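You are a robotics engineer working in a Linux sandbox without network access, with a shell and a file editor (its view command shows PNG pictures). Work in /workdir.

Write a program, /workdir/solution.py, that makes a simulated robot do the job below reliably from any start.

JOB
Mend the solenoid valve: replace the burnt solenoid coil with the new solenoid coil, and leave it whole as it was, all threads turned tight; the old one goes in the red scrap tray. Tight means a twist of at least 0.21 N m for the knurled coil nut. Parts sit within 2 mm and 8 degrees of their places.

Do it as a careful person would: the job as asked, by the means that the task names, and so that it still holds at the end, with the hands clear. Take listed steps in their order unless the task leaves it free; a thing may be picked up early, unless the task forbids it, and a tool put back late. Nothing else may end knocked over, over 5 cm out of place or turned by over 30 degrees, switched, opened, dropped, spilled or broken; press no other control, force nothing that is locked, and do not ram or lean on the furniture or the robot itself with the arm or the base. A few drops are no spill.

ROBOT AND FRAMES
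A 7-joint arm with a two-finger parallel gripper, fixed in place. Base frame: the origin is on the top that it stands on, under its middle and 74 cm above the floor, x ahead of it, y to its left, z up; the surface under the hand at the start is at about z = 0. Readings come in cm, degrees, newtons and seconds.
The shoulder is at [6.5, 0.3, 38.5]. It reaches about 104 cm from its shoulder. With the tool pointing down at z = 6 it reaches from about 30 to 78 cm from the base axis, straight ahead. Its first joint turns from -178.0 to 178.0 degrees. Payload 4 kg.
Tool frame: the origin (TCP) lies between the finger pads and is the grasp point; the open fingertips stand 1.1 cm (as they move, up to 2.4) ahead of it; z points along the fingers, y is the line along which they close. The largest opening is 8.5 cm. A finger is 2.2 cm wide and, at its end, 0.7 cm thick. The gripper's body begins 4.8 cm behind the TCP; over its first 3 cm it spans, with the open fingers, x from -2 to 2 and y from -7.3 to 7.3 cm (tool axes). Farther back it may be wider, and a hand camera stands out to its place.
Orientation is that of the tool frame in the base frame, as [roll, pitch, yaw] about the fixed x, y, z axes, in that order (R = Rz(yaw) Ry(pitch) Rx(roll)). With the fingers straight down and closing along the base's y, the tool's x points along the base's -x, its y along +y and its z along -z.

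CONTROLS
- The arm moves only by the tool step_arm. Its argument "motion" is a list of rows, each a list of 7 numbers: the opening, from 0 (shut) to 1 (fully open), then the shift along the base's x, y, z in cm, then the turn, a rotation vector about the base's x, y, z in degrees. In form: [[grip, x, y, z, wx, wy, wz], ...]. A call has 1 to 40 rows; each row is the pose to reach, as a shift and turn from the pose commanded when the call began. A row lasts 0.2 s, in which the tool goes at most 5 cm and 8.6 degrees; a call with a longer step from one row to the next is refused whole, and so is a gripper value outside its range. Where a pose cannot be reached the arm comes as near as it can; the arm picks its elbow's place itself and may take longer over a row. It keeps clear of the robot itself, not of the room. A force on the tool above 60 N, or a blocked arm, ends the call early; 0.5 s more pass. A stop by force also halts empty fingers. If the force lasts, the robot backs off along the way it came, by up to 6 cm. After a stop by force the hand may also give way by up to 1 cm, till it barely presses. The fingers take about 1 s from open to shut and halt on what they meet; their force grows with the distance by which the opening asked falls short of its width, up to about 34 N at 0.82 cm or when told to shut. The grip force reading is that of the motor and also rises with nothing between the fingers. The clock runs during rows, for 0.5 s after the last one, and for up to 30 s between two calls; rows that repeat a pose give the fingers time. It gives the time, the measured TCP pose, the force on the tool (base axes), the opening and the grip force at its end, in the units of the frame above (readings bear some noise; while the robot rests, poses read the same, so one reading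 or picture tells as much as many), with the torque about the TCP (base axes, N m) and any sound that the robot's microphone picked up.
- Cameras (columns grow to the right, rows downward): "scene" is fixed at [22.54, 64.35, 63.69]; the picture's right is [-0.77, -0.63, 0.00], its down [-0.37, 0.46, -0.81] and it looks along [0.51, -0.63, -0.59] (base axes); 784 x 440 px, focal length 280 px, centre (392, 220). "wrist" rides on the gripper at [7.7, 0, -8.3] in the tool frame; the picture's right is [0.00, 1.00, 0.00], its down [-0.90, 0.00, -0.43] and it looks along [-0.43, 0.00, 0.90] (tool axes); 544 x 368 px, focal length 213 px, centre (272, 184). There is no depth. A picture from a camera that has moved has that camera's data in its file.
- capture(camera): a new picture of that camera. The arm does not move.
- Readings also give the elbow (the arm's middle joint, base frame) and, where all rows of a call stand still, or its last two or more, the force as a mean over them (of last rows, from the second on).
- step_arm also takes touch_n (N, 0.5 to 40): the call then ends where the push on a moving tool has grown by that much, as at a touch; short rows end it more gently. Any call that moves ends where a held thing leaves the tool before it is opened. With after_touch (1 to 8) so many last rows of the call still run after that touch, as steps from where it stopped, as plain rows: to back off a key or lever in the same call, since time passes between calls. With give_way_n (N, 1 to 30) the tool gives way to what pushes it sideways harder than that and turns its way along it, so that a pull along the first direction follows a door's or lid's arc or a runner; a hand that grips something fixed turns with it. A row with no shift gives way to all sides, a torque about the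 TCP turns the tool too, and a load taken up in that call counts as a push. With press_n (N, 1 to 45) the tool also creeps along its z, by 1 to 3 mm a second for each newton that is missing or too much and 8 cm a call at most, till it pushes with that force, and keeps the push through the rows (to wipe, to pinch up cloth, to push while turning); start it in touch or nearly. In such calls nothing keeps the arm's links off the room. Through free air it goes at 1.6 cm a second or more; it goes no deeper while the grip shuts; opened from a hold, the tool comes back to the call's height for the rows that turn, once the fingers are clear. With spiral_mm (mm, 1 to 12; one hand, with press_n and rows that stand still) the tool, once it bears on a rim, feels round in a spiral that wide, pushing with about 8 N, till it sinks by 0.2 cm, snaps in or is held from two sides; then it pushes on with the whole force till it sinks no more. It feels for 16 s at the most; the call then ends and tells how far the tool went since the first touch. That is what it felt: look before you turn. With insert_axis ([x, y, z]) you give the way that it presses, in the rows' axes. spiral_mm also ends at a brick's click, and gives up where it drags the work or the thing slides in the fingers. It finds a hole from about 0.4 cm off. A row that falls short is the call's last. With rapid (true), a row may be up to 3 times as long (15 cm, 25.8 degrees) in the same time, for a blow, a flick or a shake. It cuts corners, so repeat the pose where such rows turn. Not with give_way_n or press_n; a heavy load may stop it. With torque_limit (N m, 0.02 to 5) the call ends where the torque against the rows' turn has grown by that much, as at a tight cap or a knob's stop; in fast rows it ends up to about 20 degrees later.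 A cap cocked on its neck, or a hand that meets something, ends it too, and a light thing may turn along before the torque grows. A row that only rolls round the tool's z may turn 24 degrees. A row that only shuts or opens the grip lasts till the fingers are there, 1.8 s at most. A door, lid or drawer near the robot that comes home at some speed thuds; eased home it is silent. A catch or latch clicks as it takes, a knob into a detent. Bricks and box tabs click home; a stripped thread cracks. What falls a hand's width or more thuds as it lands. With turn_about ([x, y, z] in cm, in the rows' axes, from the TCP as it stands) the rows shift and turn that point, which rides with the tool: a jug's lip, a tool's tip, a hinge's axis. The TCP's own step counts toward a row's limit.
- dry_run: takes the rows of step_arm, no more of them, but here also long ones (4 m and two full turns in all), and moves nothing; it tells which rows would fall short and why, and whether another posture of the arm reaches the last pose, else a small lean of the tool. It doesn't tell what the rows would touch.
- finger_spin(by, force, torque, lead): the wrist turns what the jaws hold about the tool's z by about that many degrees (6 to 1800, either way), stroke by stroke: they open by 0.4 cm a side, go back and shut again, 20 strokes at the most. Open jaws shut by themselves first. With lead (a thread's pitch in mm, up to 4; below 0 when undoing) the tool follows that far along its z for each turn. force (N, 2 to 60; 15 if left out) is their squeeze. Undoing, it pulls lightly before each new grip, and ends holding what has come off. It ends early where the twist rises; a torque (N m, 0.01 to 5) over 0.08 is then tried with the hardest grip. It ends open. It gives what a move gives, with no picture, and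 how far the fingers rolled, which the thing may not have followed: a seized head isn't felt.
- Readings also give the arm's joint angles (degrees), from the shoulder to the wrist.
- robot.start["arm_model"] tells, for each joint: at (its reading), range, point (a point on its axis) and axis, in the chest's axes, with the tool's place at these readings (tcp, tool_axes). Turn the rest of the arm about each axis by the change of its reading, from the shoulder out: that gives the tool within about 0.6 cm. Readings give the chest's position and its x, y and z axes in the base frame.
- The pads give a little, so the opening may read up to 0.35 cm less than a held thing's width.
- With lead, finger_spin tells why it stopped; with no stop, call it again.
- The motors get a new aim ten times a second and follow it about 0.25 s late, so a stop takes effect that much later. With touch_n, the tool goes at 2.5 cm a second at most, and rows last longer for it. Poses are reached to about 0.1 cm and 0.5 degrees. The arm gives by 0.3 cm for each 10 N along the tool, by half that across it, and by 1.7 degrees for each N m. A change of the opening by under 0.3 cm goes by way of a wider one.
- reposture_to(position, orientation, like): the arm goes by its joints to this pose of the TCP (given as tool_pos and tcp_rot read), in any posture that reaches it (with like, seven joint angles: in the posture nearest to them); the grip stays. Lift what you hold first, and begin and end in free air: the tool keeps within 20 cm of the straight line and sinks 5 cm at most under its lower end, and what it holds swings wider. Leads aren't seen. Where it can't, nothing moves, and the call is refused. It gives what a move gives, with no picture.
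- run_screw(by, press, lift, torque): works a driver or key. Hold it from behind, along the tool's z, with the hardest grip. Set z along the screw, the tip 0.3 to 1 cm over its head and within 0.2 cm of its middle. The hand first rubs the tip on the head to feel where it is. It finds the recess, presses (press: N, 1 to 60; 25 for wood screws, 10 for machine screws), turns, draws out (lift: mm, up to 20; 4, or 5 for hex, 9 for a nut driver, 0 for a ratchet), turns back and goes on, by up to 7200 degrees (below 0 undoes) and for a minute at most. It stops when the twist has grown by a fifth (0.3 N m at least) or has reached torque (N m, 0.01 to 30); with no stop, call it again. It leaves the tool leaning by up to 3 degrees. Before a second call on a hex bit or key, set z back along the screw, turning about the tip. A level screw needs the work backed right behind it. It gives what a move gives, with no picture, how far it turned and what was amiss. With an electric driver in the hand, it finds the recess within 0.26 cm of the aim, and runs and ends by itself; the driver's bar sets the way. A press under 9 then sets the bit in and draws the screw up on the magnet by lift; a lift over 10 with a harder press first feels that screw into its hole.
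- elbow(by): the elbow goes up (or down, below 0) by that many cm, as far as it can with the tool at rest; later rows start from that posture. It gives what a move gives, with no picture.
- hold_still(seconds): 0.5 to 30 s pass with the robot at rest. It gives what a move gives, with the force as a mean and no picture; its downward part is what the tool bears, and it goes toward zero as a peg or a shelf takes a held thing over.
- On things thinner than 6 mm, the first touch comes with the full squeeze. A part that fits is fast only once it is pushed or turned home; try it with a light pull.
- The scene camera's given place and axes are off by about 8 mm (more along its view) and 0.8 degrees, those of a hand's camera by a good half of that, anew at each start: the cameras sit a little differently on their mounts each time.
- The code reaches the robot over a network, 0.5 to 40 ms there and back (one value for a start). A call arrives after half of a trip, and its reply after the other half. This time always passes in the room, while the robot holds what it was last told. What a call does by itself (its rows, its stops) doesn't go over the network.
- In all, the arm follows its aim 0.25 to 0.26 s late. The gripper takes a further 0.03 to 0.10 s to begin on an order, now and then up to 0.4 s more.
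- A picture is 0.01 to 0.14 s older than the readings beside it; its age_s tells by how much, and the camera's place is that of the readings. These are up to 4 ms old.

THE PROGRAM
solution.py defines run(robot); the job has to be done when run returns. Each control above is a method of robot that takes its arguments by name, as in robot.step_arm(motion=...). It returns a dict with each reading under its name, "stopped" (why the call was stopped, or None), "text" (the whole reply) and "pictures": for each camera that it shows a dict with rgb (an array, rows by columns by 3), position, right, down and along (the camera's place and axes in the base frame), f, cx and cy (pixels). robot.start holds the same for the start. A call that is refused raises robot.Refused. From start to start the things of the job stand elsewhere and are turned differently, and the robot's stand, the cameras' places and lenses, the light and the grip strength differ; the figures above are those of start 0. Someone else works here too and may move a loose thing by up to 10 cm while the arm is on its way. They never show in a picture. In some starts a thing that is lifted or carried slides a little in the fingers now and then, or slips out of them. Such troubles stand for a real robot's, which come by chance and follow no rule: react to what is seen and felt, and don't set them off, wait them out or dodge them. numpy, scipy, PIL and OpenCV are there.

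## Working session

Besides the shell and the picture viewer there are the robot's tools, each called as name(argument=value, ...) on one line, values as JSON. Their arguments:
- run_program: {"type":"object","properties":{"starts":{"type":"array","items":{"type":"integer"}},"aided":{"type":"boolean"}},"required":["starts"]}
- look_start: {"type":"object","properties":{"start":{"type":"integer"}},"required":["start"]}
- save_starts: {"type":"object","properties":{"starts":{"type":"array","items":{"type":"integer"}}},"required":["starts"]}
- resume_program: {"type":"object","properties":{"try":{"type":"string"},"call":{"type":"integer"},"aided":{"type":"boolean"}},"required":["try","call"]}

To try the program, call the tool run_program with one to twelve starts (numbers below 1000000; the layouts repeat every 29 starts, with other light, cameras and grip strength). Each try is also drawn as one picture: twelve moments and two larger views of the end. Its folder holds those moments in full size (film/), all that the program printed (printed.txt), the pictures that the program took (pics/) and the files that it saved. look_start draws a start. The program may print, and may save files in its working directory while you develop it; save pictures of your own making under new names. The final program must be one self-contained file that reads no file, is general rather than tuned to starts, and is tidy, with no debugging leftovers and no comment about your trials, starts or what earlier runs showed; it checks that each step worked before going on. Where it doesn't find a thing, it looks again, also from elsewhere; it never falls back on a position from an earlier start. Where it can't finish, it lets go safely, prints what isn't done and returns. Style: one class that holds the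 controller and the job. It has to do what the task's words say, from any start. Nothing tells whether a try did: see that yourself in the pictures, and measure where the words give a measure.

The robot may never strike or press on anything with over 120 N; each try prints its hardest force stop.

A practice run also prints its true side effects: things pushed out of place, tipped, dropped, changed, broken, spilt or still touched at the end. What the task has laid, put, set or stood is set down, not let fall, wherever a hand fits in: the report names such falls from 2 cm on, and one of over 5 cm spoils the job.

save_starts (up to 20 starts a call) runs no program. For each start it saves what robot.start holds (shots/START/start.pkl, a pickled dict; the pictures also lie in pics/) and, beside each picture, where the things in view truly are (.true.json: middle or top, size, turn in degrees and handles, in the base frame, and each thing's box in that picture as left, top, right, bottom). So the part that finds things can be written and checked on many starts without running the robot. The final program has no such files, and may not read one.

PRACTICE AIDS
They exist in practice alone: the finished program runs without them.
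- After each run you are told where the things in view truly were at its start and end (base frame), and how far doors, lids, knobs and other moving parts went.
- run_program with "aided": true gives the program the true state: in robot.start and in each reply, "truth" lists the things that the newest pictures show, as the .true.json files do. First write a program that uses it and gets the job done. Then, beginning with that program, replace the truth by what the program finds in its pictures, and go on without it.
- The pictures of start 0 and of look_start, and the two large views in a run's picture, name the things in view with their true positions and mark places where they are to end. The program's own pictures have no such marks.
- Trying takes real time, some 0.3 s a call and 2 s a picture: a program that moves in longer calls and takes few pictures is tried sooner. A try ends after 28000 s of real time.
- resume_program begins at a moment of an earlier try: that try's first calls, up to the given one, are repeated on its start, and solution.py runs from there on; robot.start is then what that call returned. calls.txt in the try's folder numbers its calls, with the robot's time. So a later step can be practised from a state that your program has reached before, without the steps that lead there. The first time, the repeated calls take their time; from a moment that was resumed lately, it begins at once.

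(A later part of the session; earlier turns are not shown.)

run_program(starts=[1060,1061,1062,1063,1064,1065,1066,1067,1068,1069,1070,1071])

```text
start 1060: the program ran to its end; ended at 618 s after 310 calls; force stops 0; side effects: none; picture: runs/064_start1060/film.png
truly, at the start (base frame, cm): solenoid coil middle [37.6, 31.7, 2.2], turned 90.0 degrees; coil spacer middle [43.0, 21.0, 10.3], turned 0.0 degrees; solenoid coil middle [43.0, 20.5, 12.8], turned 0.0 degrees; knurled coil nut middle [43.0, 21.0, 15.8], turned 0.0 degrees; burnt solenoid coil middle [43.0, 20.5, 7.7], turned 0.0 degrees; red scrap tray top [70.0, 24.0, 0.4], turned 0.0 degrees
truly, at the end (base frame, cm): solenoid coil middle [43.0, 20.5, 7.7], turned 1.0 degrees; coil spacer middle [43.0, 21.0, 10.2], turned 0.0 degrees; solenoid coil middle [43.0, 20.5, 12.8], turned -4.0 degrees; knurled coil nut middle [43.0, 21.0, 15.8], turned 78.0 degrees; burnt solenoid coil middle [70.4, 24.1, 2.6], turned 109.0 degrees; red scrap tray top [70.0, 24.0, 0.4], turned 0.0 degrees; leaflet middle [50.2, 47.8, 13.3], turned -8.0 degrees; scrap tray middle [70.0, 24.0, 1.5], turned 0.0 degrees

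start 1061: the program ran to its end; ended at 649 s after 323 calls; force stops 0; side effects: none; picture: runs/064_start1061/film.png
truly, at the start (base frame, cm): solenoid coil middle [32.8, 34.8, 2.2], turned -104.0 degrees; coil spacer middle [29.0, 53.0, 10.3], turned 90.0 degrees; solenoid coil middle [29.5, 53.0, 12.8], turned 90.0 degrees; knurled coil nut middle [29.0, 53.0, 15.8], turned 90.0 degrees; burnt solenoid coil middle [29.5, 53.0, 7.7], turned 90.0 degrees; red scrap tray top [26.0, 80.0, 0.4], turned 90.0 degrees; leaflet middle [0.0, 52.0, 13.3], turned 92.0 degrees
truly, at the end (base frame, cm): solenoid coil middle [29.4, 53.0, 7.7], turned 87.0 degrees; solenoid coil middle [29.5, 53.0, 12.8], turned 90.0 degrees; knurled coil nut middle [29.0, 53.0, 15.8], turned 172.0 degrees; burnt solenoid coil middle [25.9, 79.9, 2.6], turned 163.0 degrees; red scrap tray top [26.0, 80.0, 0.4], turned 90.0 degrees; leaflet middle [0.0, 52.0, 13.3], turned 92.0 degrees; scrap tray middle [26.0, 80.0, 1.5], turned 90.0 degrees

start 1062: the program ran to its end; ended at 636 s after 327 calls; force stops 0; side effects: none; picture: runs/064_start1062/film.png
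truly, at the start (base frame, cm): solenoid coil middle [37.1, 26.3, 2.2], turned 142.0 degrees; coil spacer middle [29.0, 43.0, 10.3], turned 90.0 degrees; solenoid coil middle [29.5, 43.0, 12.8], turned 90.0 degrees; knurled coil nut middle [29.0, 43.0, 15.8], turned 90.0 degrees; burnt solenoid coil middle [29.5, 43.0, 7.7], turned 90.0 degrees; red scrap tray top [26.0, 70.0, 0.4], turned 90.0 degrees; leaflet middle [-2.8, 44.1, 13.3], turned 90.0 degrees
truly, at the end (base frame, cm): solenoid coil middle [29.5, 43.0, 7.7], turned 90.0 degrees; coil spacer middle [29.0, 43.0, 10.2], turned 90.0 degrees; solenoid coil middle [29.5, 43.0, 12.8], turned 90.0 degrees; knurled coil nut middle [29.0, 43.0, 15.8], turned 174.0 degrees; burnt solenoid coil middle [26.1, 70.2, 2.6], turned 161.0 degrees; red scrap tray top [26.0, 70.0, 0.4], turned 90.0 degrees; leaflet middle [-2.8, 44.1, 13.3], turned 90.0 degrees; scrap tray middle [26.0, 70.0, 1.5], turned 90.0 degrees

start 1063: the program ran to its end; ended at 664 s after 338 calls; force stops 0; side effects: none; picture: runs/064_start1063/film.png
truly, at the start (base frame, cm): solenoid coil middle [30.7, 32.1, 2.2], turned -112.0 degrees; coil spacer middle [29.0, 53.0, 10.3], turned 90.0 degrees; solenoid coil middle [29.5, 53.0, 12.8], turned 90.0 degrees; knurled coil nut middle [29.0, 53.0, 15.8], turned 90.0 degrees; burnt solenoid coil middle [29.5, 53.0, 7.7], turned 90.0 degrees; red scrap tray top [26.0, 80.0, 0.4], turned 90.0 degrees; leaflet middle [-5.0, 50.7, 13.3], turned 72.0 degrees
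truly, at the end (base frame, cm): solenoid coil middle [29.5, 53.0, 7.7], turned 90.0 degrees; solenoid coil middle [29.5, 53.0, 12.8], turned 89.0 degrees; knurled coil nut middle [29.0, 53.0, 15.8], turned -117.0 degrees; burnt solenoid coil middle [25.8, 79.7, 2.6], turned 162.0 degrees; red scrap tray top [26.0, 80.0, 0.4], turned 90.0 degrees; scrap tray middle [26.0, 80.0, 1.5], turned 90.0 degrees; leaflet middle [-5.0, 50.7, 13.3], turned 72.0 degrees

start 1064: the program ran to its end; ended at 651 s after 324 calls; force stops 0; side effects: none; picture: runs/064_start1064/film.png
truly, at the start (base frame, cm): solenoid coil middle [21.9, 81.9, 2.2], turned 173.0 degrees; coil spacer middle [26.0, 52.0, 10.3], turned -90.0 degrees; solenoid coil middle [25.5, 52.0, 12.8], turned -90.0 degrees; knurled coil nut middle [26.0, 52.0, 15.8], turned -90.0 degrees; burnt solenoid coil middle [25.5, 52.0, 7.7], turned -90.0 degrees; red scrap tray top [29.0, 25.0, 0.4], turned -90.0 degrees
truly, at the end (base frame, cm): solenoid coil middle [25.5, 52.0, 7.7], turned -90.0 degrees; solenoid coil middle [25.5, 52.0, 12.8], turned -90.0 degrees; knurled coil nut middle [26.0, 52.0, 15.8], turned -5.0 degrees; burnt solenoid coil middle [29.3, 25.5, 2.6], turned 131.0 degrees; red scrap tray top [29.0, 25.0, 0.4], turned -90.0 degrees; leaflet middle [56.2, 62.7, 13.3], turned -99.0 degrees; scrap tray middle [29.0, 25.0, 1.5], turned -90.0 degrees

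start 1065: the program ran to its end; ended at 621 s after 318 calls; force stops 0; side effects: none; picture: runs/064_start1065/film.png
truly, at the start (base frame, cm): solenoid coil middle [41.0, 36.8, 2.2], turned -20.0 degrees; coil spacer middle [34.0, 48.0, 10.3], turned 90.0 degrees; solenoid coil middle [34.5, 48.0, 12.8], turned 90.0 degrees; knurled coil nut middle [34.0, 48.0, 15.8], turned 90.0 degrees; burnt solenoid coil middle [34.5, 48.0, 7.7], turned 90.0 degrees; red scrap tray top [31.0, 75.0, 0.4], turned 90.0 degrees; leaflet middle [1.3, 48.6, 13.3], turned 95.0 degrees
truly, at the end (base frame, cm): solenoid coil middle [34.5, 48.0, 7.7], turned 88.0 degrees; solenoid coil middle [34.5, 48.0, 12.8], turned 90.0 degrees; knurled coil nut middle [34.0, 48.0, 15.8], turned 176.0 degrees; burnt solenoid coil middle [30.8, 75.0, 2.6], turned 158.0 degrees; red scrap tray top [31.0, 75.0, 0.4], turned 90.0 degrees; leaflet middle [1.3, 48.6, 13.3], turned 95.0 degrees; scrap tray middle [31.0, 75.0, 1.5], turned 90.0 degrees

start 1066: the program ran to its end; ended at 650 s after 330 calls; force stops 0; side effects: none; picture: runs/064_start1066/film.png
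truly, at the start (base frame, cm): solenoid coil middle [47.8, 21.9, 2.2], turned -32.0 degrees; coil spacer middle [34.0, 48.0, 10.3], turned 90.0 degrees; solenoid coil middle [34.5, 48.0, 12.8], turned 90.0 degrees; knurled coil nut middle [34.0, 48.0, 15.8], turned 90.0 degrees; burnt solenoid coil middle [34.5, 48.0, 7.7], turned 90.0 degrees; red scrap tray top [31.0, 75.0, 0.4], turned 90.0 degrees; leaflet middle [0.9, 46.5, 13.3], turned 99.0 degrees
truly, at the end (base frame, cm): solenoid coil middle [34.5, 48.0, 7.7], turned 90.0 degrees; solenoid coil middle [34.5, 48.0, 12.8], turned 90.0 degrees; knurled coil nut middle [34.0, 48.0, 15.8], turned 171.0 degrees; burnt solenoid coil middle [31.1, 75.1, 2.6], turned 159.0 degrees; red scrap tray top [31.0, 75.0, 0.4], turned 90.0 degrees; leaflet middle [0.9, 46.5, 13.3], turned 99.0 degrees; scrap tray middle [31.0, 75.0, 1.5], turned 90.0 degrees

start 1067: the program ran to its end; ended at 890 s after 454 calls; force stops 0; side effects: none; picture: runs/064_start1067/film.png
truly, at the start (base frame, cm): solenoid coil middle [43.1, 48.0, 2.2], turned 171.0 degrees; coil spacer middle [29.0, 53.0, 10.3], turned 90.0 degrees; solenoid coil middle [29.5, 53.0, 12.8], turned 90.0 degrees; knurled coil nut middle [29.0, 53.0, 15.8], turned 90.0 degrees; burnt solenoid coil middle [29.5, 53.0, 7.7], turned 90.0 degrees; red scrap tray top [26.0, 80.0, 0.4], turned 90.0 degrees; leaflet middle [3.3, 46.8, 13.3], turned 97.0 degrees
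truly, at the end (base frame, cm): solenoid coil middle [29.5, 53.0, 7.7], turned 90.0 degrees; solenoid coil middle [29.5, 53.0, 12.8], turned 90.0 degrees; knurled coil nut middle [29.0, 53.0, 15.8], turned 174.0 degrees; burnt solenoid coil middle [26.2, 80.4, 2.6], turned 163.0 degrees; red scrap tray top [26.0, 80.0, 0.4], turned 90.0 degrees; leaflet middle [3.3, 46.8, 13.3], turned 97.0 degrees; scrap tray middle [26.0, 80.0, 1.5], turned 90.0 degrees

start 1068: the program ran to its end; ended at 699 s after 349 calls; force stops 0; side effects: none; picture: runs/064_start1068/film.png
truly, at the start (base frame, cm): solenoid coil middle [51.1, -28.1, 2.2], turned 128.0 degrees; coil spacer middle [53.0, -19.0, 10.3], turned 0.0 degrees; solenoid coil middle [53.0, -19.5, 12.8], turned 0.0 degrees; knurled coil nut middle [53.0, -19.0, 15.8], turned 0.0 degrees; burnt solenoid coil middle [53.0, -19.5, 7.7], turned 0.0 degrees; red scrap tray top [80.0, -16.0, 0.4], turned 0.0 degrees
truly, at the end (base frame, cm): solenoid coil middle [53.0, -19.5, 7.7], turned 1.0 degrees; coil spacer middle [53.0, -19.1, 10.2], turned -5.0 degrees; solenoid coil middle [53.0, -19.5, 12.8], turned -1.0 degrees; knurled coil nut middle [53.0, -19.0, 15.8], turned 133.0 degrees; burnt solenoid coil middle [79.7, -16.1, 2.6], turned 79.0 degrees; red scrap tray top [80.0, -16.0, 0.4], turned 0.0 degrees; scrap tray middle [80.0, -16.0, 1.5], turned 0.0 degrees; leaflet middle [45.5, 14.2, 13.3], turned 17.0 degrees

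start 1069: the program ran to its end; ended at 666 s after 343 calls; force stops 0; side effects: none; picture: runs/064_start1069/film.png
truly, at the start (base frame, cm): solenoid coil middle [39.5, 29.5, 2.2], turned -79.0 degrees; coil spacer middle [34.0, 48.0, 10.3], turned 90.0 degrees; solenoid coil middle [34.5, 48.0, 12.8], turned 90.0 degrees; knurled coil nut middle [34.0, 48.0, 15.8], turned 90.0 degrees; burnt solenoid coil middle [34.5, 48.0, 7.7], turned 90.0 degrees; red scrap tray top [31.0, 75.0, 0.4], turned 90.0 degrees; leaflet middle [9.2, 58.6, 13.3], turned 78.0 degrees
truly, at the end (base frame, cm): solenoid coil middle [34.5, 48.0, 7.7], turned 90.0 degrees; solenoid coil middle [34.5, 48.0, 12.8], turned 90.0 degrees; knurled coil nut middle [34.0, 48.0, 15.8], turned 175.0 degrees; burnt solenoid coil middle [30.6, 74.9, 2.6], turned 158.0 degrees; red scrap tray top [31.0, 75.0, 0.4], turned 90.0 degrees; leaflet middle [9.2, 58.6, 13.3], turned 78.0 degrees; scrap tray middle [31.0, 75.0, 1.5], turned 90.0 degrees

start 1070: the program ran to its end; ended at 664 s after 341 calls; force stops 0; side effects: none; picture: runs/064_start1070/film.png
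truly, at the start (base frame, cm): solenoid coil middle [58.9, -11.2, 2.2], turned -89.0 degrees; coil spacer middle [53.0, 1.0, 10.3], turned 0.0 degrees; solenoid coil middle [53.0, 0.5, 12.8], turned 0.0 degrees; knurled coil nut middle [53.0, 1.0, 15.8], turned 0.0 degrees; burnt solenoid coil middle [53.0, 0.5, 7.7], turned 0.0 degrees; red scrap tray top [80.0, 4.0, 0.4], turned 0.0 degrees
truly, at the end (base frame, cm): solenoid coil middle [53.0, 0.5, 7.7], turned -1.0 degrees; coil spacer middle [53.0, 1.0, 10.2], turned 6.0 degrees; solenoid coil middle [53.0, 0.5, 12.8], turned 0.0 degrees; knurled coil nut middle [53.0, 1.0, 15.8], turned 82.0 degrees; burnt solenoid coil middle [80.4, 4.1, 2.6], turned 94.0 degrees; red scrap tray top [80.0, 4.0, 0.4], turned 0.0 degrees; leaflet middle [40.2, 21.9, 13.3], turned 9.0 degrees; scrap tray middle [80.0, 4.0, 1.5], turned 0.0 degrees

start 1071: the program ran to its end; ended at 686 s after 349 calls; force stops 0; side effects: none; picture: runs/064_start1071/film.png
truly, at the start (base frame, cm): solenoid coil middle [65.6, 35.2, 2.2], turned -36.0 degrees; coil spacer middle [55.2, 18.4, 10.3], turned -135.0 degrees; solenoid coil middle [54.8, 18.7, 12.8], turned -135.0 degrees; knurled coil nut middle [55.2, 18.4, 15.8], turned -135.0 degrees; burnt solenoid coil middle [54.8, 18.7, 7.7], turned -135.0 degrees; red scrap tray top [38.2, -2.8, 0.4], turned -135.0 degrees
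truly, at the end (base frame, cm): solenoid coil middle [54.8, 18.7, 7.7], turned -135.0 degrees; coil spacer middle [55.2, 18.4, 10.2], turned -134.0 degrees; solenoid coil middle [54.8, 18.7, 12.8], turned -135.0 degrees; knurled coil nut middle [55.2, 18.4, 15.8], turned -50.0 degrees; burnt solenoid coil middle [38.5, -3.0, 2.6], turned 86.0 degrees; red scrap tray top [38.2, -2.8, 0.4], turned -135.0 degrees; leaflet middle [81.3, 2.1, 13.3], turned -153.0 degrees; scrap tray middle [38.2, -2.8, 1.5], turned -135.0 degrees
```

```bash
cd /workdir && md5sum solution.py final_v10.py && for d in runs/064_start*; do echo "$d slips=$(grep -c hold_still $d/calls.txt) spins=$(grep -c finger_spin $d/calls.txt) printed=[$(cat $d/printed.txt | head -c 200)]"; done
```

```text
62d80f98e3d85ba91755f798e6f1ae13  solution.py
62d80f98e3d85ba91755f798e6f1ae13  final_v10.py
runs/064_start1060 slips=0 spins=1 printed=[]
runs/064_start1061 slips=0 spins=1 printed=[]
runs/064_start1062 slips=0 spins=1 printed=[]
runs/064_start1063 slips=0 spins=1 printed=[]
runs/064_start1064 slips=0 spins=1 printed=[]
runs/064_start1065 slips=0 spins=1 printed=[]
runs/064_start1066 slips=0 spins=1 printed=[]
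runs/064_start1067 slips=4 spins=1 printed=[]
runs/064_start1068 slips=2 spins=1 printed=[]
runs/064_start1069 slips=0 spins=1 printed=[]
runs/064_start1070 slips=2 spins=1 printed=[]
runs/064_start1071 slips=0 spins=1 printed=[]
```

View /workdir/runs/064_start1067/film.png

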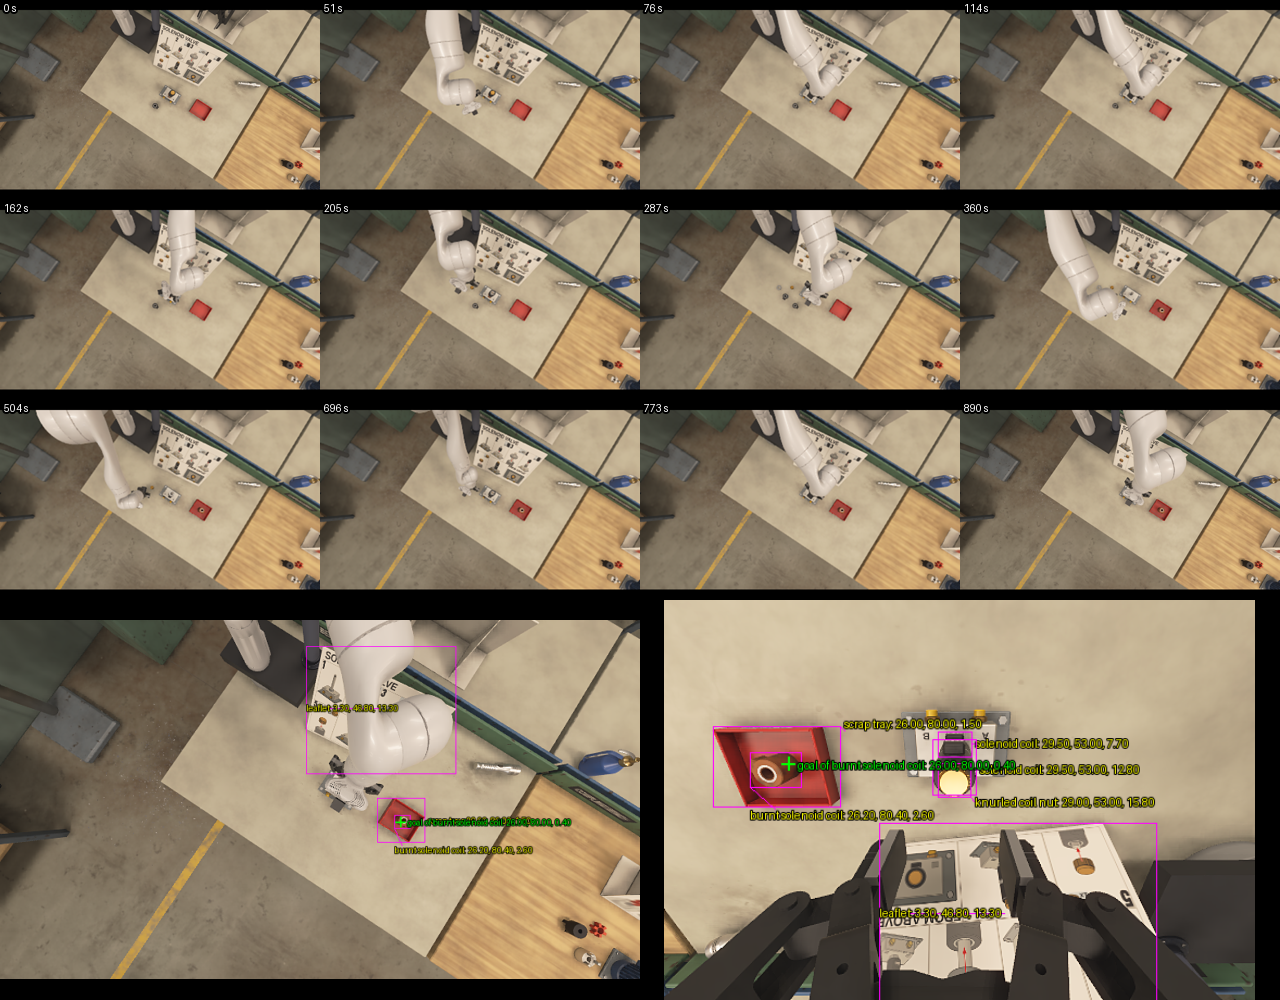

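run_program(starts=[1072,1073,1074,1075,1076,1077,1078,1079,1080])

```text
start 1072: the program ran to its end; ended at 639 s after 329 calls; force stops 0; side effects: none; picture: runs/065_start1072/film.png
truly, at the start (base frame, cm): solenoid coil middle [56.9, 19.3, 2.2], turned 5.0 degrees; coil spacer middle [43.8, 24.1, 10.3], turned 45.0 degrees; solenoid coil middle [44.2, 23.7, 12.8], turned 45.0 degrees; knurled coil nut middle [43.8, 24.1, 15.8], turned 45.0 degrees; burnt solenoid coil middle [44.2, 23.7, 7.7], turned 45.0 degrees; red scrap tray top [60.8, 45.3, 0.4], turned 45.0 degrees
truly, at the end (base frame, cm): solenoid coil middle [44.1, 23.7, 7.7], turned 46.0 degrees; coil spacer middle [43.8, 24.1, 10.2], turned 45.0 degrees; solenoid coil middle [44.2, 23.7, 12.8], turned 45.0 degrees; knurled coil nut middle [43.8, 24.1, 15.8], turned 133.0 degrees; burnt solenoid coil middle [61.1, 45.4, 2.6], turned 127.0 degrees; red scrap tray top [60.8, 45.3, 0.4], turned 45.0 degrees; leaflet middle [19.7, 41.9, 13.3], turned 39.0 degrees; scrap tray middle [60.8, 45.3, 1.5], turned 45.0 degrees

start 1073: the program ran to its end; ended at 674 s after 331 calls; force stops 0; side effects: none; picture: runs/065_start1073/film.png
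truly, at the start (base frame, cm): solenoid coil middle [53.4, -3.5, 2.2], turned 136.0 degrees; coil spacer middle [52.3, -15.6, 10.3], turned -45.0 degrees; solenoid coil middle [52.0, -15.9, 12.8], turned -45.0 degrees; knurled coil nut middle [52.3, -15.6, 15.8], turned -45.0 degrees; burnt solenoid coil middle [52.0, -15.9, 7.7], turned -45.0 degrees; red scrap tray top [73.5, -32.5, 0.4], turned -45.0 degrees; leaflet middle [70.3, 6.7, 13.3], turned -53.0 degrees
truly, at the end (base frame, cm): solenoid coil middle [52.0, -15.9, 7.7], turned -45.0 degrees; coil spacer middle [52.3, -15.6, 10.2], turned -45.0 degrees; solenoid coil middle [51.9, -15.9, 12.8], turned -45.0 degrees; knurled coil nut middle [52.3, -15.6, 15.8], turned 35.0 degrees; burnt solenoid coil middle [73.7, -32.6, 2.6], turned 66.0 degrees; red scrap tray top [73.5, -32.5, 0.4], turned -45.0 degrees; leaflet middle [70.3, 6.7, 13.3], turned -53.0 degrees; scrap tray middle [73.5, -32.5, 1.5], turned -45.0 degrees

start 1074: the program ran to its end; ended at 604 s after 293 calls; force stops 0; side effects: none; picture: runs/065_start1074/film.png
truly, at the start (base frame, cm): solenoid coil middle [42.0, 13.1, 2.2], turned -67.0 degrees; coil spacer middle [43.8, 31.1, 10.3], turned 45.0 degrees; solenoid coil middle [44.2, 30.8, 12.8], turned 45.0 degrees; knurled coil nut middle [43.8, 31.1, 15.8], turned 45.0 degrees; burnt solenoid coil middle [44.2, 30.8, 7.7], turned 45.0 degrees; red scrap tray top [60.8, 52.3, 0.4], turned 45.0 degrees; leaflet middle [19.5, 40.9, 13.3], turned 35.0 degrees
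truly, at the end (base frame, cm): solenoid coil middle [44.2, 30.8, 7.7], turned 44.0 degrees; solenoid coil middle [44.1, 30.8, 12.8], turned 45.0 degrees; knurled coil nut middle [43.8, 31.1, 15.8], turned 122.0 degrees; burnt solenoid coil middle [60.8, 52.4, 2.6], turned 132.0 degrees; red scrap tray top [60.8, 52.3, 0.4], turned 45.0 degrees; leaflet middle [19.5, 40.9, 13.3], turned 35.0 degrees; scrap tray middle [60.8, 52.3, 1.5], turned 45.0 degrees

start 1075: the program ran to its end; ended at 746 s after 373 calls; force stops 0; side effects: none; picture: runs/065_start1075/film.png
truly, at the start (base frame, cm): solenoid coil middle [32.2, 49.7, 2.2], turned 20.0 degrees; coil spacer middle [19.0, 53.0, 10.3], turned 90.0 degrees; solenoid coil middle [19.5, 53.0, 12.8], turned 90.0 degrees; knurled coil nut middle [19.0, 53.0, 15.8], turned 90.0 degrees; burnt solenoid coil middle [19.5, 53.0, 7.7], turned 90.0 degrees; red scrap tray top [16.0, 80.0, 0.4], turned 90.0 degrees; leaflet middle [-15.6, 46.0, 13.3], turned 88.0 degrees
truly, at the end (base frame, cm): solenoid coil middle [19.5, 53.0, 7.7], turned 87.0 degrees; solenoid coil middle [19.5, 53.0, 12.8], turned 90.0 degrees; knurled coil nut middle [19.0, 53.0, 15.8], turned -121.0 degrees; burnt solenoid coil middle [16.0, 80.2, 2.6], turned 167.0 degrees; red scrap tray top [16.0, 80.0, 0.4], turned 90.0 degrees; scrap tray middle [16.0, 80.0, 1.5], turned 90.0 degrees; leaflet middle [-15.6, 46.0, 13.3], turned 88.0 degrees

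start 1076: the program ran to its end; ended at 638 s after 318 calls; force stops 0; side effects: none; picture: runs/065_start1076/film.png
truly, at the start (base frame, cm): solenoid coil middle [33.5, 37.8, 2.2], turned 99.0 degrees; coil spacer middle [19.0, 53.0, 10.3], turned 90.0 degrees; solenoid coil middle [19.5, 53.0, 12.8], turned 90.0 degrees; knurled coil nut middle [19.0, 53.0, 15.8], turned 90.0 degrees; burnt solenoid coil middle [19.5, 53.0, 7.7], turned 90.0 degrees; red scrap tray top [16.0, 80.0, 0.4], turned 90.0 degrees; leaflet middle [-1.9, 48.0, 13.3], turned 85.0 degrees
truly, at the end (base frame, cm): solenoid coil middle [19.5, 53.0, 7.7], turned 91.0 degrees; coil spacer middle [19.0, 53.0, 10.2], turned 90.0 degrees; solenoid coil middle [19.5, 53.0, 12.8], turned 90.0 degrees; knurled coil nut middle [19.0, 53.0, 15.8], turned -179.0 degrees; burnt solenoid coil middle [16.0, 80.5, 2.6], turned 170.0 degrees; red scrap tray top [16.0, 80.0, 0.4], turned 90.0 degrees; leaflet middle [-1.9, 48.0, 13.3], turned 85.0 degrees; scrap tray middle [16.0, 80.0, 1.5], turned 90.0 degrees

start 1077: the program ran to its end; ended at 677 s after 340 calls; force stops 0; side effects: none; picture: runs/065_start1077/film.png
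truly, at the start (base frame, cm): solenoid coil middle [43.3, -1.5, 2.2], turned 29.0 degrees; coil spacer middle [52.3, -15.6, 10.3], turned -45.0 degrees; solenoid coil middle [52.0, -15.9, 12.8], turned -45.0 degrees; knurled coil nut middle [52.3, -15.6, 15.8], turned -45.0 degrees; burnt solenoid coil middle [52.0, -15.9, 7.7], turned -45.0 degrees; red scrap tray top [73.5, -32.5, 0.4], turned -45.0 degrees; leaflet middle [68.5, 4.3, 13.3], turned -52.0 degrees
truly, at the end (base frame, cm): solenoid coil middle [52.0, -15.9, 7.7], turned -45.0 degrees; coil spacer middle [52.3, -15.6, 10.2], turned -37.0 degrees; solenoid coil middle [51.9, -15.9, 12.8], turned -45.0 degrees; knurled coil nut middle [52.3, -15.6, 15.8], turned 36.0 degrees; burnt solenoid coil middle [73.8, -32.9, 2.6], turned 67.0 degrees; red scrap tray top [73.5, -32.5, 0.4], turned -45.0 degrees; leaflet middle [68.5, 4.3, 13.3], turned -52.0 degrees; scrap tray middle [73.5, -32.5, 1.5], turned -45.0 degrees

start 1078: the program ran to its end; ended at 691 s after 358 calls; force stops 0; side effects: none; picture: runs/065_start1078/film.png
truly, at the start (base frame, cm): solenoid coil middle [55.3, 17.7, 2.2], turned 156.0 degrees; coil spacer middle [48.0, 26.0, 10.3], turned 0.0 degrees; solenoid coil middle [48.0, 25.5, 12.8], turned 0.0 degrees; knurled coil nut middle [48.0, 26.0, 15.8], turned 0.0 degrees; burnt solenoid coil middle [48.0, 25.5, 7.7], turned 0.0 degrees; red scrap tray top [75.0, 29.0, 0.4], turned 0.0 degrees
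truly, at the end (base frame, cm): solenoid coil middle [48.0, 25.5, 7.7], turned 0.0 degrees; coil spacer middle [48.0, 26.0, 10.2], turned 0.0 degrees; solenoid coil middle [48.0, 25.5, 12.8], turned -1.0 degrees; knurled coil nut middle [48.0, 26.0, 15.8], turned 81.0 degrees; burnt solenoid coil middle [75.0, 29.1, 2.6], turned 113.0 degrees; red scrap tray top [75.0, 29.0, 0.4], turned 0.0 degrees; scrap tray middle [75.0, 29.0, 1.5], turned 0.0 degrees; leaflet middle [51.8, 59.7, 13.3], turned -17.0 degrees

start 1079: the program ran to its end; ended at 629 s after 314 calls; force stops 0; side effects: none; picture: runs/065_start1079/film.png
truly, at the start (base frame, cm): solenoid coil middle [42.3, -2.6, 2.2], turned -14.0 degrees; coil spacer middle [52.3, -15.6, 10.3], turned -45.0 degrees; solenoid coil middle [52.0, -15.9, 12.8], turned -45.0 degrees; knurled coil nut middle [52.3, -15.6, 15.8], turned -45.0 degrees; burnt solenoid coil middle [52.0, -15.9, 7.7], turned -45.0 degrees; red scrap tray top [73.5, -32.5, 0.4], turned -45.0 degrees; leaflet middle [62.0, 4.9, 13.3], turned -56.0 degrees
truly, at the end (base frame, cm): solenoid coil middle [52.0, -15.9, 7.7], turned -44.0 degrees; coil spacer middle [52.3, -15.6, 10.2], turned -45.0 degrees; solenoid coil middle [52.0, -15.9, 12.8], turned -45.0 degrees; knurled coil nut middle [52.3, -15.6, 15.8], turned 37.0 degrees; burnt solenoid coil middle [73.9, -32.8, 2.6], turned 66.0 degrees; red scrap tray top [73.5, -32.5, 0.4], turned -45.0 degrees; leaflet middle [62.0, 4.9, 13.3], turned -56.0 degrees; scrap tray middle [73.5, -32.5, 1.5], turned -45.0 degrees

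start 1080: the program ran to its end; ended at 641 s after 332 calls; force stops 0; side effects: none; picture: runs/065_start1080/film.png
truly, at the start (base frame, cm): solenoid coil middle [37.9, 30.0, 2.2], turned 99.0 degrees; coil spacer middle [34.0, 48.0, 10.3], turned 90.0 degrees; solenoid coil middle [34.5, 48.0, 12.8], turned 90.0 degrees; knurled coil nut middle [34.0, 48.0, 15.8], turned 90.0 degrees; burnt solenoid coil middle [34.5, 48.0, 7.7], turned 90.0 degrees; red scrap tray top [31.0, 75.0, 0.4], turned 90.0 degrees
truly, at the end (base frame, cm): solenoid coil middle [34.4, 48.0, 7.7], turned 90.0 degrees; solenoid coil middle [34.5, 48.0, 12.8], turned 90.0 degrees; knurled coil nut middle [34.0, 48.0, 15.8], turned 176.0 degrees; burnt solenoid coil middle [30.9, 74.9, 2.6], turned 157.0 degrees; red scrap tray top [31.0, 75.0, 0.4], turned 90.0 degrees; leaflet middle [12.7, 49.0, 13.3], turned 93.0 degrees; scrap tray middle [31.0, 75.0, 1.5], turned 90.0 degrees
```

run_program(starts=[1081,1082,1083,1084,1085,1086,1087,1088])

```text
start 1081: the program ran to its end; ended at 632 s after 317 calls; force stops 0; side effects: none; picture: runs/066_start1081/film.png
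truly, at the start (base frame, cm): solenoid coil middle [27.8, 41.9, 2.2], turned 100.0 degrees; coil spacer middle [19.0, 53.0, 10.3], turned 90.0 degrees; solenoid coil middle [19.5, 53.0, 12.8], turned 90.0 degrees; knurled coil nut middle [19.0, 53.0, 15.8], turned 90.0 degrees; burnt solenoid coil middle [19.5, 53.0, 7.7], turned 90.0 degrees; red scrap tray top [16.0, 80.0, 0.4], turned 90.0 degrees; leaflet middle [-15.7, 45.5, 13.3], turned 79.0 degrees
truly, at the end (base frame, cm): solenoid coil middle [19.4, 53.0, 7.7], turned 90.0 degrees; solenoid coil middle [19.5, 53.0, 12.8], turned 89.0 degrees; knurled coil nut middle [19.0, 53.0, 15.8], turned 177.0 degrees; burnt solenoid coil middle [15.7, 80.7, 2.6], turned 173.0 degrees; red scrap tray top [16.0, 80.0, 0.4], turned 90.0 degrees; scrap tray middle [16.0, 80.0, 1.5], turned 90.0 degrees; leaflet middle [-15.7, 45.5, 13.3], turned 79.0 degrees

start 1082: the program ran to its end; ended at 685 s after 349 calls; force stops 0; side effects: none; picture: runs/066_start1082/film.png
truly, at the start (base frame, cm): solenoid coil middle [16.9, 70.4, 2.2], turned 99.0 degrees; coil spacer middle [26.0, 52.0, 10.3], turned -90.0 degrees; solenoid coil middle [25.5, 52.0, 12.8], turned -90.0 degrees; knurled coil nut middle [26.0, 52.0, 15.8], turned -90.0 degrees; burnt solenoid coil middle [25.5, 52.0, 7.7], turned -90.0 degrees; red scrap tray top [29.0, 25.0, 0.4], turned -90.0 degrees; scrap tray middle [29.0, 25.0, 1.5], turned -90.0 degrees
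truly, at the end (base frame, cm): solenoid coil middle [25.6, 52.0, 7.7], turned -90.0 degrees; coil spacer middle [26.0, 52.0, 10.2], turned -89.0 degrees; solenoid coil middle [25.5, 52.0, 12.8], turned -90.0 degrees; knurled coil nut middle [26.0, 52.0, 15.8], turned -5.0 degrees; burnt solenoid coil middle [29.5, 25.2, 2.6], turned 130.0 degrees; red scrap tray top [29.0, 25.0, 0.4], turned -90.0 degrees; leaflet middle [56.4, 61.5, 13.3], turned -85.0 degrees; scrap tray middle [29.0, 25.0, 1.5], turned -90.0 degrees

start 1083: the program ran to its end; ended at 666 s after 334 calls; force stops 0; side effects: none; picture: runs/066_start1083/film.png
truly, at the start (base frame, cm): solenoid coil middle [61.3, 37.5, 2.2], turned -143.0 degrees; coil spacer middle [55.2, 18.4, 10.3], turned -135.0 degrees; solenoid coil middle [54.8, 18.7, 12.8], turned -135.0 degrees; knurled coil nut middle [55.2, 18.4, 15.8], turned -135.0 degrees; burnt solenoid coil middle [54.8, 18.7, 7.7], turned -135.0 degrees; red scrap tray top [38.2, -2.8, 0.4], turned -135.0 degrees; scrap tray middle [38.2, -2.8, 1.5], turned -135.0 degrees
truly, at the end (base frame, cm): solenoid coil middle [54.8, 18.7, 7.7], turned -135.0 degrees; coil spacer middle [55.1, 18.4, 10.2], turned -120.0 degrees; solenoid coil middle [54.9, 18.7, 12.8], turned -136.0 degrees; knurled coil nut middle [55.2, 18.4, 15.8], turned -50.0 degrees; burnt solenoid coil middle [38.7, -3.1, 2.6], turned 86.0 degrees; red scrap tray top [38.2, -2.8, 0.4], turned -135.0 degrees; leaflet middle [84.9, 6.3, 13.3], turned -139.0 degrees; scrap tray middle [38.2, -2.8, 1.5], turned -135.0 degrees

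start 1084: the program ran to its end; ended at 684 s after 354 calls; force stops 0; side effects: none; picture: runs/066_start1084/film.png
truly, at the start (base frame, cm): solenoid coil middle [44.4, 23.7, 2.2], turned 145.0 degrees; coil spacer middle [36.8, 31.1, 10.3], turned 45.0 degrees; solenoid coil middle [37.1, 30.8, 12.8], turned 45.0 degrees; knurled coil nut middle [36.8, 31.1, 15.8], turned 45.0 degrees; burnt solenoid coil middle [37.1, 30.8, 7.7], turned 45.0 degrees; red scrap tray top [53.7, 52.3, 0.4], turned 45.0 degrees; leaflet middle [10.4, 54.0, 13.3], turned 47.0 degrees
truly, at the end (base frame, cm): solenoid coil middle [37.1, 30.8, 7.7], turned 46.0 degrees; coil spacer middle [36.8, 31.1, 10.2], turned 45.0 degrees; solenoid coil middle [37.1, 30.8, 12.8], turned 45.0 degrees; knurled coil nut middle [36.8, 31.1, 15.8], turned 149.0 degrees; burnt solenoid coil middle [53.9, 52.4, 2.6], turned 134.0 degrees; red scrap tray top [53.7, 52.3, 0.4], turned 45.0 degrees; scrap tray middle [53.7, 52.3, 1.5], turned 45.0 degrees; leaflet middle [10.4, 54.0, 13.3], turned 47.0 degrees

start 1085: the program ran to its end; ended at 662 s after 335 calls; force stops 0; side effects: none; picture: runs/066_start1085/film.png
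truly, at the start (base frame, cm): solenoid coil middle [42.3, 30.5, 2.2], turned -25.0 degrees; coil spacer middle [34.0, 38.0, 10.3], turned 90.0 degrees; solenoid coil middle [34.5, 38.0, 12.8], turned 90.0 degrees; knurled coil nut middle [34.0, 38.0, 15.8], turned 90.0 degrees; burnt solenoid coil middle [34.5, 38.0, 7.7], turned 90.0 degrees; red scrap tray top [31.0, 65.0, 0.4], turned 90.0 degrees
truly, at the end (base frame, cm): solenoid coil middle [34.5, 38.0, 7.7], turned 90.0 degrees; coil spacer middle [34.0, 38.0, 10.2], turned 90.0 degrees; solenoid coil middle [34.5, 38.0, 12.8], turned 90.0 degrees; knurled coil nut middle [34.0, 38.0, 15.8], turned 176.0 degrees; burnt solenoid coil middle [31.1, 65.2, 2.6], turned 154.0 degrees; red scrap tray top [31.0, 65.0, 0.4], turned 90.0 degrees; leaflet middle [4.8, 44.3, 13.3], turned 100.0 degrees; scrap tray middle [31.0, 65.0, 1.5], turned 90.0 degrees

start 1086: the program ran to its end; ended at 665 s after 341 calls; force stops 0; side effects: none; picture: runs/066_start1086/film.png
truly, at the start (base frame, cm): solenoid coil middle [28.6, 41.2, 2.2], turned 108.0 degrees; coil spacer middle [29.0, 53.0, 10.3], turned 90.0 degrees; solenoid coil middle [29.5, 53.0, 12.8], turned 90.0 degrees; knurled coil nut middle [29.0, 53.0, 15.8], turned 90.0 degrees; burnt solenoid coil middle [29.5, 53.0, 7.7], turned 90.0 degrees; red scrap tray top [26.0, 80.0, 0.4], turned 90.0 degrees; leaflet middle [2.8, 48.7, 13.3], turned 78.0 degrees
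truly, at the end (base frame, cm): solenoid coil middle [29.5, 53.0, 7.7], turned 90.0 degrees; coil spacer middle [29.0, 53.0, 10.2], turned 90.0 degrees; solenoid coil middle [29.5, 53.0, 12.8], turned 90.0 degrees; knurled coil nut middle [29.0, 53.0, 15.8], turned 173.0 degrees; burnt solenoid coil middle [26.1, 80.7, 2.6], turned 162.0 degrees; red scrap tray top [26.0, 80.0, 0.4], turned 90.0 degrees; leaflet middle [2.8, 48.7, 13.3], turned 78.0 degrees; scrap tray middle [26.0, 80.0, 1.5], turned 90.0 degrees

start 1087: the program ran to its end; ended at 642 s after 319 calls; force stops 0; side effects: none; picture: runs/066_start1087/film.png
truly, at the start (base frame, cm): solenoid coil middle [34.7, 40.4, 2.2], turned -69.0 degrees; coil spacer middle [19.0, 53.0, 10.3], turned 90.0 degrees; solenoid coil middle [19.5, 53.0, 12.8], turned 90.0 degrees; knurled coil nut middle [19.0, 53.0, 15.8], turned 90.0 degrees; burnt solenoid coil middle [19.5, 53.0, 7.7], turned 90.0 degrees; red scrap tray top [16.0, 80.0, 0.4], turned 90.0 degrees
truly, at the end (base frame, cm): solenoid coil middle [19.5, 53.0, 7.7], turned 91.0 degrees; solenoid coil middle [19.4, 53.0, 12.8], turned 89.0 degrees; knurled coil nut middle [19.0, 53.0, 15.8], turned 177.0 degrees; burnt solenoid coil middle [15.9, 79.3, 2.6], turned 169.0 degrees; red scrap tray top [16.0, 80.0, 0.4], turned 90.0 degrees; leaflet middle [-8.7, 45.7, 13.3], turned 84.0 degrees; scrap tray middle [16.0, 80.0, 1.5], turned 90.0 degrees

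start 1088: the program ran to its end; ended at 630 s after 311 calls; force stops 0; side effects: none; picture: runs/066_start1088/film.png
truly, at the start (base frame, cm): solenoid coil middle [36.8, 34.9, 2.2], turned 21.0 degrees; coil spacer middle [29.0, 53.0, 10.3], turned 90.0 degrees; solenoid coil middle [29.5, 53.0, 12.8], turned 90.0 degrees; knurled coil nut middle [29.0, 53.0, 15.8], turned 90.0 degrees; burnt solenoid coil middle [29.5, 53.0, 7.7], turned 90.0 degrees; red scrap tray top [26.0, 80.0, 0.4], turned 90.0 degrees; leaflet middle [3.6, 52.1, 13.3], turned 103.0 degrees
truly, at the end (base frame, cm): solenoid coil middle [29.5, 53.0, 7.7], turned 89.0 degrees; solenoid coil middle [29.5, 53.0, 12.8], turned 90.0 degrees; knurled coil nut middle [29.0, 53.0, 15.8], turned 173.0 degrees; burnt solenoid coil middle [25.7, 80.3, 2.6], turned 162.0 degrees; red scrap tray top [26.0, 80.0, 0.4], turned 90.0 degrees; leaflet middle [3.6, 52.1, 13.3], turned 103.0 degrees; scrap tray middle [26.0, 80.0, 1.5], turned 90.0 degrees
```

```bash
cd /workdir && md5sum solution.py final_v10.py && for d in runs/06[56]_start*; do echo "$d slips=$(grep -c hold_still $d/calls.txt) spins=$(grep -c finger_spin $d/calls.txt) printed=[$(cat $d/printed.txt | head -c 200)]"; done
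```

```text
62d80f98e3d85ba91755f798e6f1ae13  solution.py
62d80f98e3d85ba91755f798e6f1ae13  final_v10.py
runs/065_start1072 slips=0 spins=1 printed=[]
runs/065_start1073 slips=0 spins=1 printed=[]
runs/065_start1074 slips=0 spins=1 printed=[]
runs/065_start1075 slips=1 spins=1 printed=[]
runs/065_start1076 slips=0 spins=1 printed=[]
runs/065_start1077 slips=0 spins=1 printed=[]
runs/065_start1078 slips=0 spins=1 printed=[]
runs/065_start1079 slips=0 spins=1 printed=[]
runs/065_start1080 slips=0 spins=1 printed=[]
runs/066_start1081 slips=0 spins=1 printed=[]
runs/066_start1082 slips=1 spins=1 printed=[]
runs/066_start1083 slips=1 spins=1 printed=[]
runs/066_start1084 slips=0 spins=1 printed=[]
runs/066_start1085 slips=0 spins=1 printed=[]
runs/066_start1086 slips=0 spins=1 printed=[]
runs/066_start1087 slips=0 spins=2 printed=[]
runs/066_start1088 slips=0 spins=1 printed=[]
```

```bash
cd /workdir && grep -H finger_spin runs/066_start1087/calls.txt runs/064_start1063/calls.txt && cat > loosen.py <<'E'
import numpy as np
def run(robot):
    print('stopped:', robot.start.get('stopped'), '| at', robot.start['tool_pos'])
    r = robot.step_arm(motion=[[0.]*7]*3)
    r = robot.hold_still(seconds=1); base = r['wrist_torque'][2]
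    print('gap', r['finger_gap'], 'base', base)
    out = []
    for k in range(24):
        r = robot.step_arm(motion=[[0., 0, 0, 0, 0, 0, a] for a in (0.7, 1.4, 2, 2)])
        out.append(round(r['wrist_torque'][2] - base, 2))
    print('loosening torque by 2 degree steps', out)
E
cp loosen.py solution.py
```

```text
runs/066_start1087/calls.txt:307 615.0 s finger_spin
runs/066_start1087/calls.txt:308 627.1 s finger_spin
runs/064_start1063/calls.txt:327 646.8 s finger_spin
```

```bash
cd /workdir && md5sum solution.py final_v10.py loosen.py && cat loosen.py && ls runs | tail -30
```

```text
972c4d9f06004355158757e53dc2e24e  solution.py
62d80f98e3d85ba91755f798e6f1ae13  final_v10.py
972c4d9f06004355158757e53dc2e24e  loosen.py
import numpy as np
def run(robot):
    print('stopped:', robot.start.get('stopped'), '| at', robot.start['tool_pos'])
    r = robot.step_arm(motion=[[0.]*7]*3)
    r = robot.hold_still(seconds=1); base = r['wrist_torque'][2]
    print('gap', r['finger_gap'], 'base', base)
    out = []
    for k in range(24):
        r = robot.step_arm(motion=[[0., 0, 0, 0, 0, 0, a] for a in (0.7, 1.4, 2, 2)])
        out.append(round(r['wrist_torque'][2] - base, 2))
    print('loosening torque by 2 degree steps', out)
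063_start238
064_start1060
064_start1061
064_start1062
064_start1063
064_start1064
064_start1065
064_start1066
064_start1067
064_start1068
064_start1069
064_start1070
064_start1071
065_start1072
065_start1073
065_start1074
065_start1075
065_start1076
065_start1077
065_start1078
065_start1079
065_start1080
066_start1081
066_start1082
066_start1083
066_start1084
066_start1085
066_start1086
066_start1087
066_start1088
```

```bash
cd /workdir && sed -n 295,325p runs/066_start1087/calls.txt | cut -c1-220; echo ------; sed -n 315,340p runs/064_start1063/calls.txt | cut -c1-220
```

```text
295 573.1 s step_arm
296 574.8 s step_arm
297 581.3 s step_arm
298 582.4 s step_arm
299 583.7 s step_arm
300 586.3 s step_arm
301 587.4 s step_arm
302 588.7 s step_arm
303 589.8 s step_arm
304 592.3 s step_arm
305 592.3 s capture
306 598.0 s step_arm
307 615.0 s finger_spin
308 627.1 s finger_spin
309 628.4 s step_arm
310 630.1 s step_arm
311 632.0 s step_arm
312 632.0 s capture
313 634.1 s step_arm
314 635.6 s step_arm
315 635.6 s capture
316 639.6 s step_arm
317 639.6 s capture
318 641.1 s step_arm
319 642.4 s step_arm
------
315 613.8 s step_arm
316 614.9 s step_arm
317 616.0 s step_arm
318 617.3 s step_arm
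319 619.9 s step_arm
320 621.0 s step_arm
321 622.3 s step_arm
322 623.5 s step_arm
323 625.8 s step_arm
324 625.9 s capture
325 631.3 s step_arm
326 632.5 s step_arm
327 646.8 s finger_spin
328 648.1 s step_arm
329 649.9 s step_arm
330 652.8 s step_arm
331 652.8 s capture
332 654.8 s step_arm
333 656.3 s step_arm
334 656.3 s capture
335 661.3 s step_arm
336 661.3 s capture
337 662.9 s step_arm
338 664.2 s step_arm
```

resume_program(try="066_start1087", call=308)

```text
start 1087: the program ran to its end; ended at 663 s after 26 calls; force stops 0; side effects: wm nut is still touched; picture: runs/067_start1087/film.png
truly, at the start (base frame, cm): solenoid coil middle [34.7, 40.4, 2.2], turned -69.0 degrees; coil spacer middle [19.0, 53.0, 10.3], turned 90.0 degrees; solenoid coil middle [19.5, 53.0, 12.8], turned 90.0 degrees; knurled coil nut middle [19.0, 53.0, 15.8], turned 90.0 degrees; burnt solenoid coil middle [19.5, 53.0, 7.7], turned 90.0 degrees; red scrap tray top [16.0, 80.0, 0.4], turned 90.0 degrees
truly, at the end (base frame, cm): solenoid coil middle [19.5, 53.0, 7.7], turned 92.0 degrees; coil spacer middle [19.0, 53.0, 10.3], turned 91.0 degrees; solenoid coil middle [19.4, 53.0, 12.9], turned 92.0 degrees; knurled coil nut middle [19.0, 53.0, 15.9], turned -138.0 degrees; burnt solenoid coil middle [15.9, 79.3, 2.6], turned 169.0 degrees; red scrap tray top [16.0, 80.0, 0.4], turned 90.0 degrees; leaflet middle [-8.7, 45.7, 13.3], turned 84.0 degrees; scrap tray middle [16.0, 80.0, 1.5], turned 90.0 degrees
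stopped: the twist at the wrist rose to the torque asked for | at [18.97, 52.98, 17.58]
gap 2.89 base 0.16
loosening torque by 2 degree steps [-0.47, -0.52, -0.34, -0.38, -0.4, -0.48, -0.3, -0.25, -0.28, -0.28, -0.24, -0.26, -0.26, -0.24, -0.13, -0.2, -0.16, -0.18, -0.19, -0.19, -0.18, -0.13, -0.17, -0.16]
```

resume_program(try="064_start1063", call=327)

```text
start 1063: the program ran to its end; ended at 682 s after 26 calls; force stops 0; side effects: wm nut is still touched; picture: runs/068_start1063/film.png
truly, at the start (base frame, cm): solenoid coil middle [30.7, 32.1, 2.2], turned -112.0 degrees; coil spacer middle [29.0, 53.0, 10.3], turned 90.0 degrees; solenoid coil middle [29.5, 53.0, 12.8], turned 90.0 degrees; knurled coil nut middle [29.0, 53.0, 15.8], turned 90.0 degrees; burnt solenoid coil middle [29.5, 53.0, 7.7], turned 90.0 degrees; red scrap tray top [26.0, 80.0, 0.4], turned 90.0 degrees; leaflet middle [-5.0, 50.7, 13.3], turned 72.0 degrees
truly, at the end (base frame, cm): solenoid coil middle [29.5, 53.0, 7.7], turned 91.0 degrees; coil spacer middle [29.0, 53.0, 10.3], turned 92.0 degrees; solenoid coil middle [29.5, 53.0, 12.9], turned 92.0 degrees; knurled coil nut middle [29.0, 53.0, 15.9], turned -73.0 degrees; burnt solenoid coil middle [25.8, 79.7, 2.6], turned 162.0 degrees; red scrap tray top [26.0, 80.0, 0.4], turned 90.0 degrees; scrap tray middle [26.0, 80.0, 1.5], turned 90.0 degrees; leaflet middle [-5.0, 50.7, 13.3], turned 72.0 degrees
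stopped: the twist at the wrist rose to the torque asked for | at [28.94, 53.0, 17.6]
gap 2.9 base 0.09
loosening torque by 2 degree steps [-0.28, -0.33, -0.54, -0.36, -0.39, -0.23, -0.39, -0.17, -0.29, -0.28, -0.25, -0.26, -0.13, -0.2, -0.18, -0.1, -0.13, -0.04, -0.04, -0.1, -0.09, -0.13, -0.12, -0.05]
```

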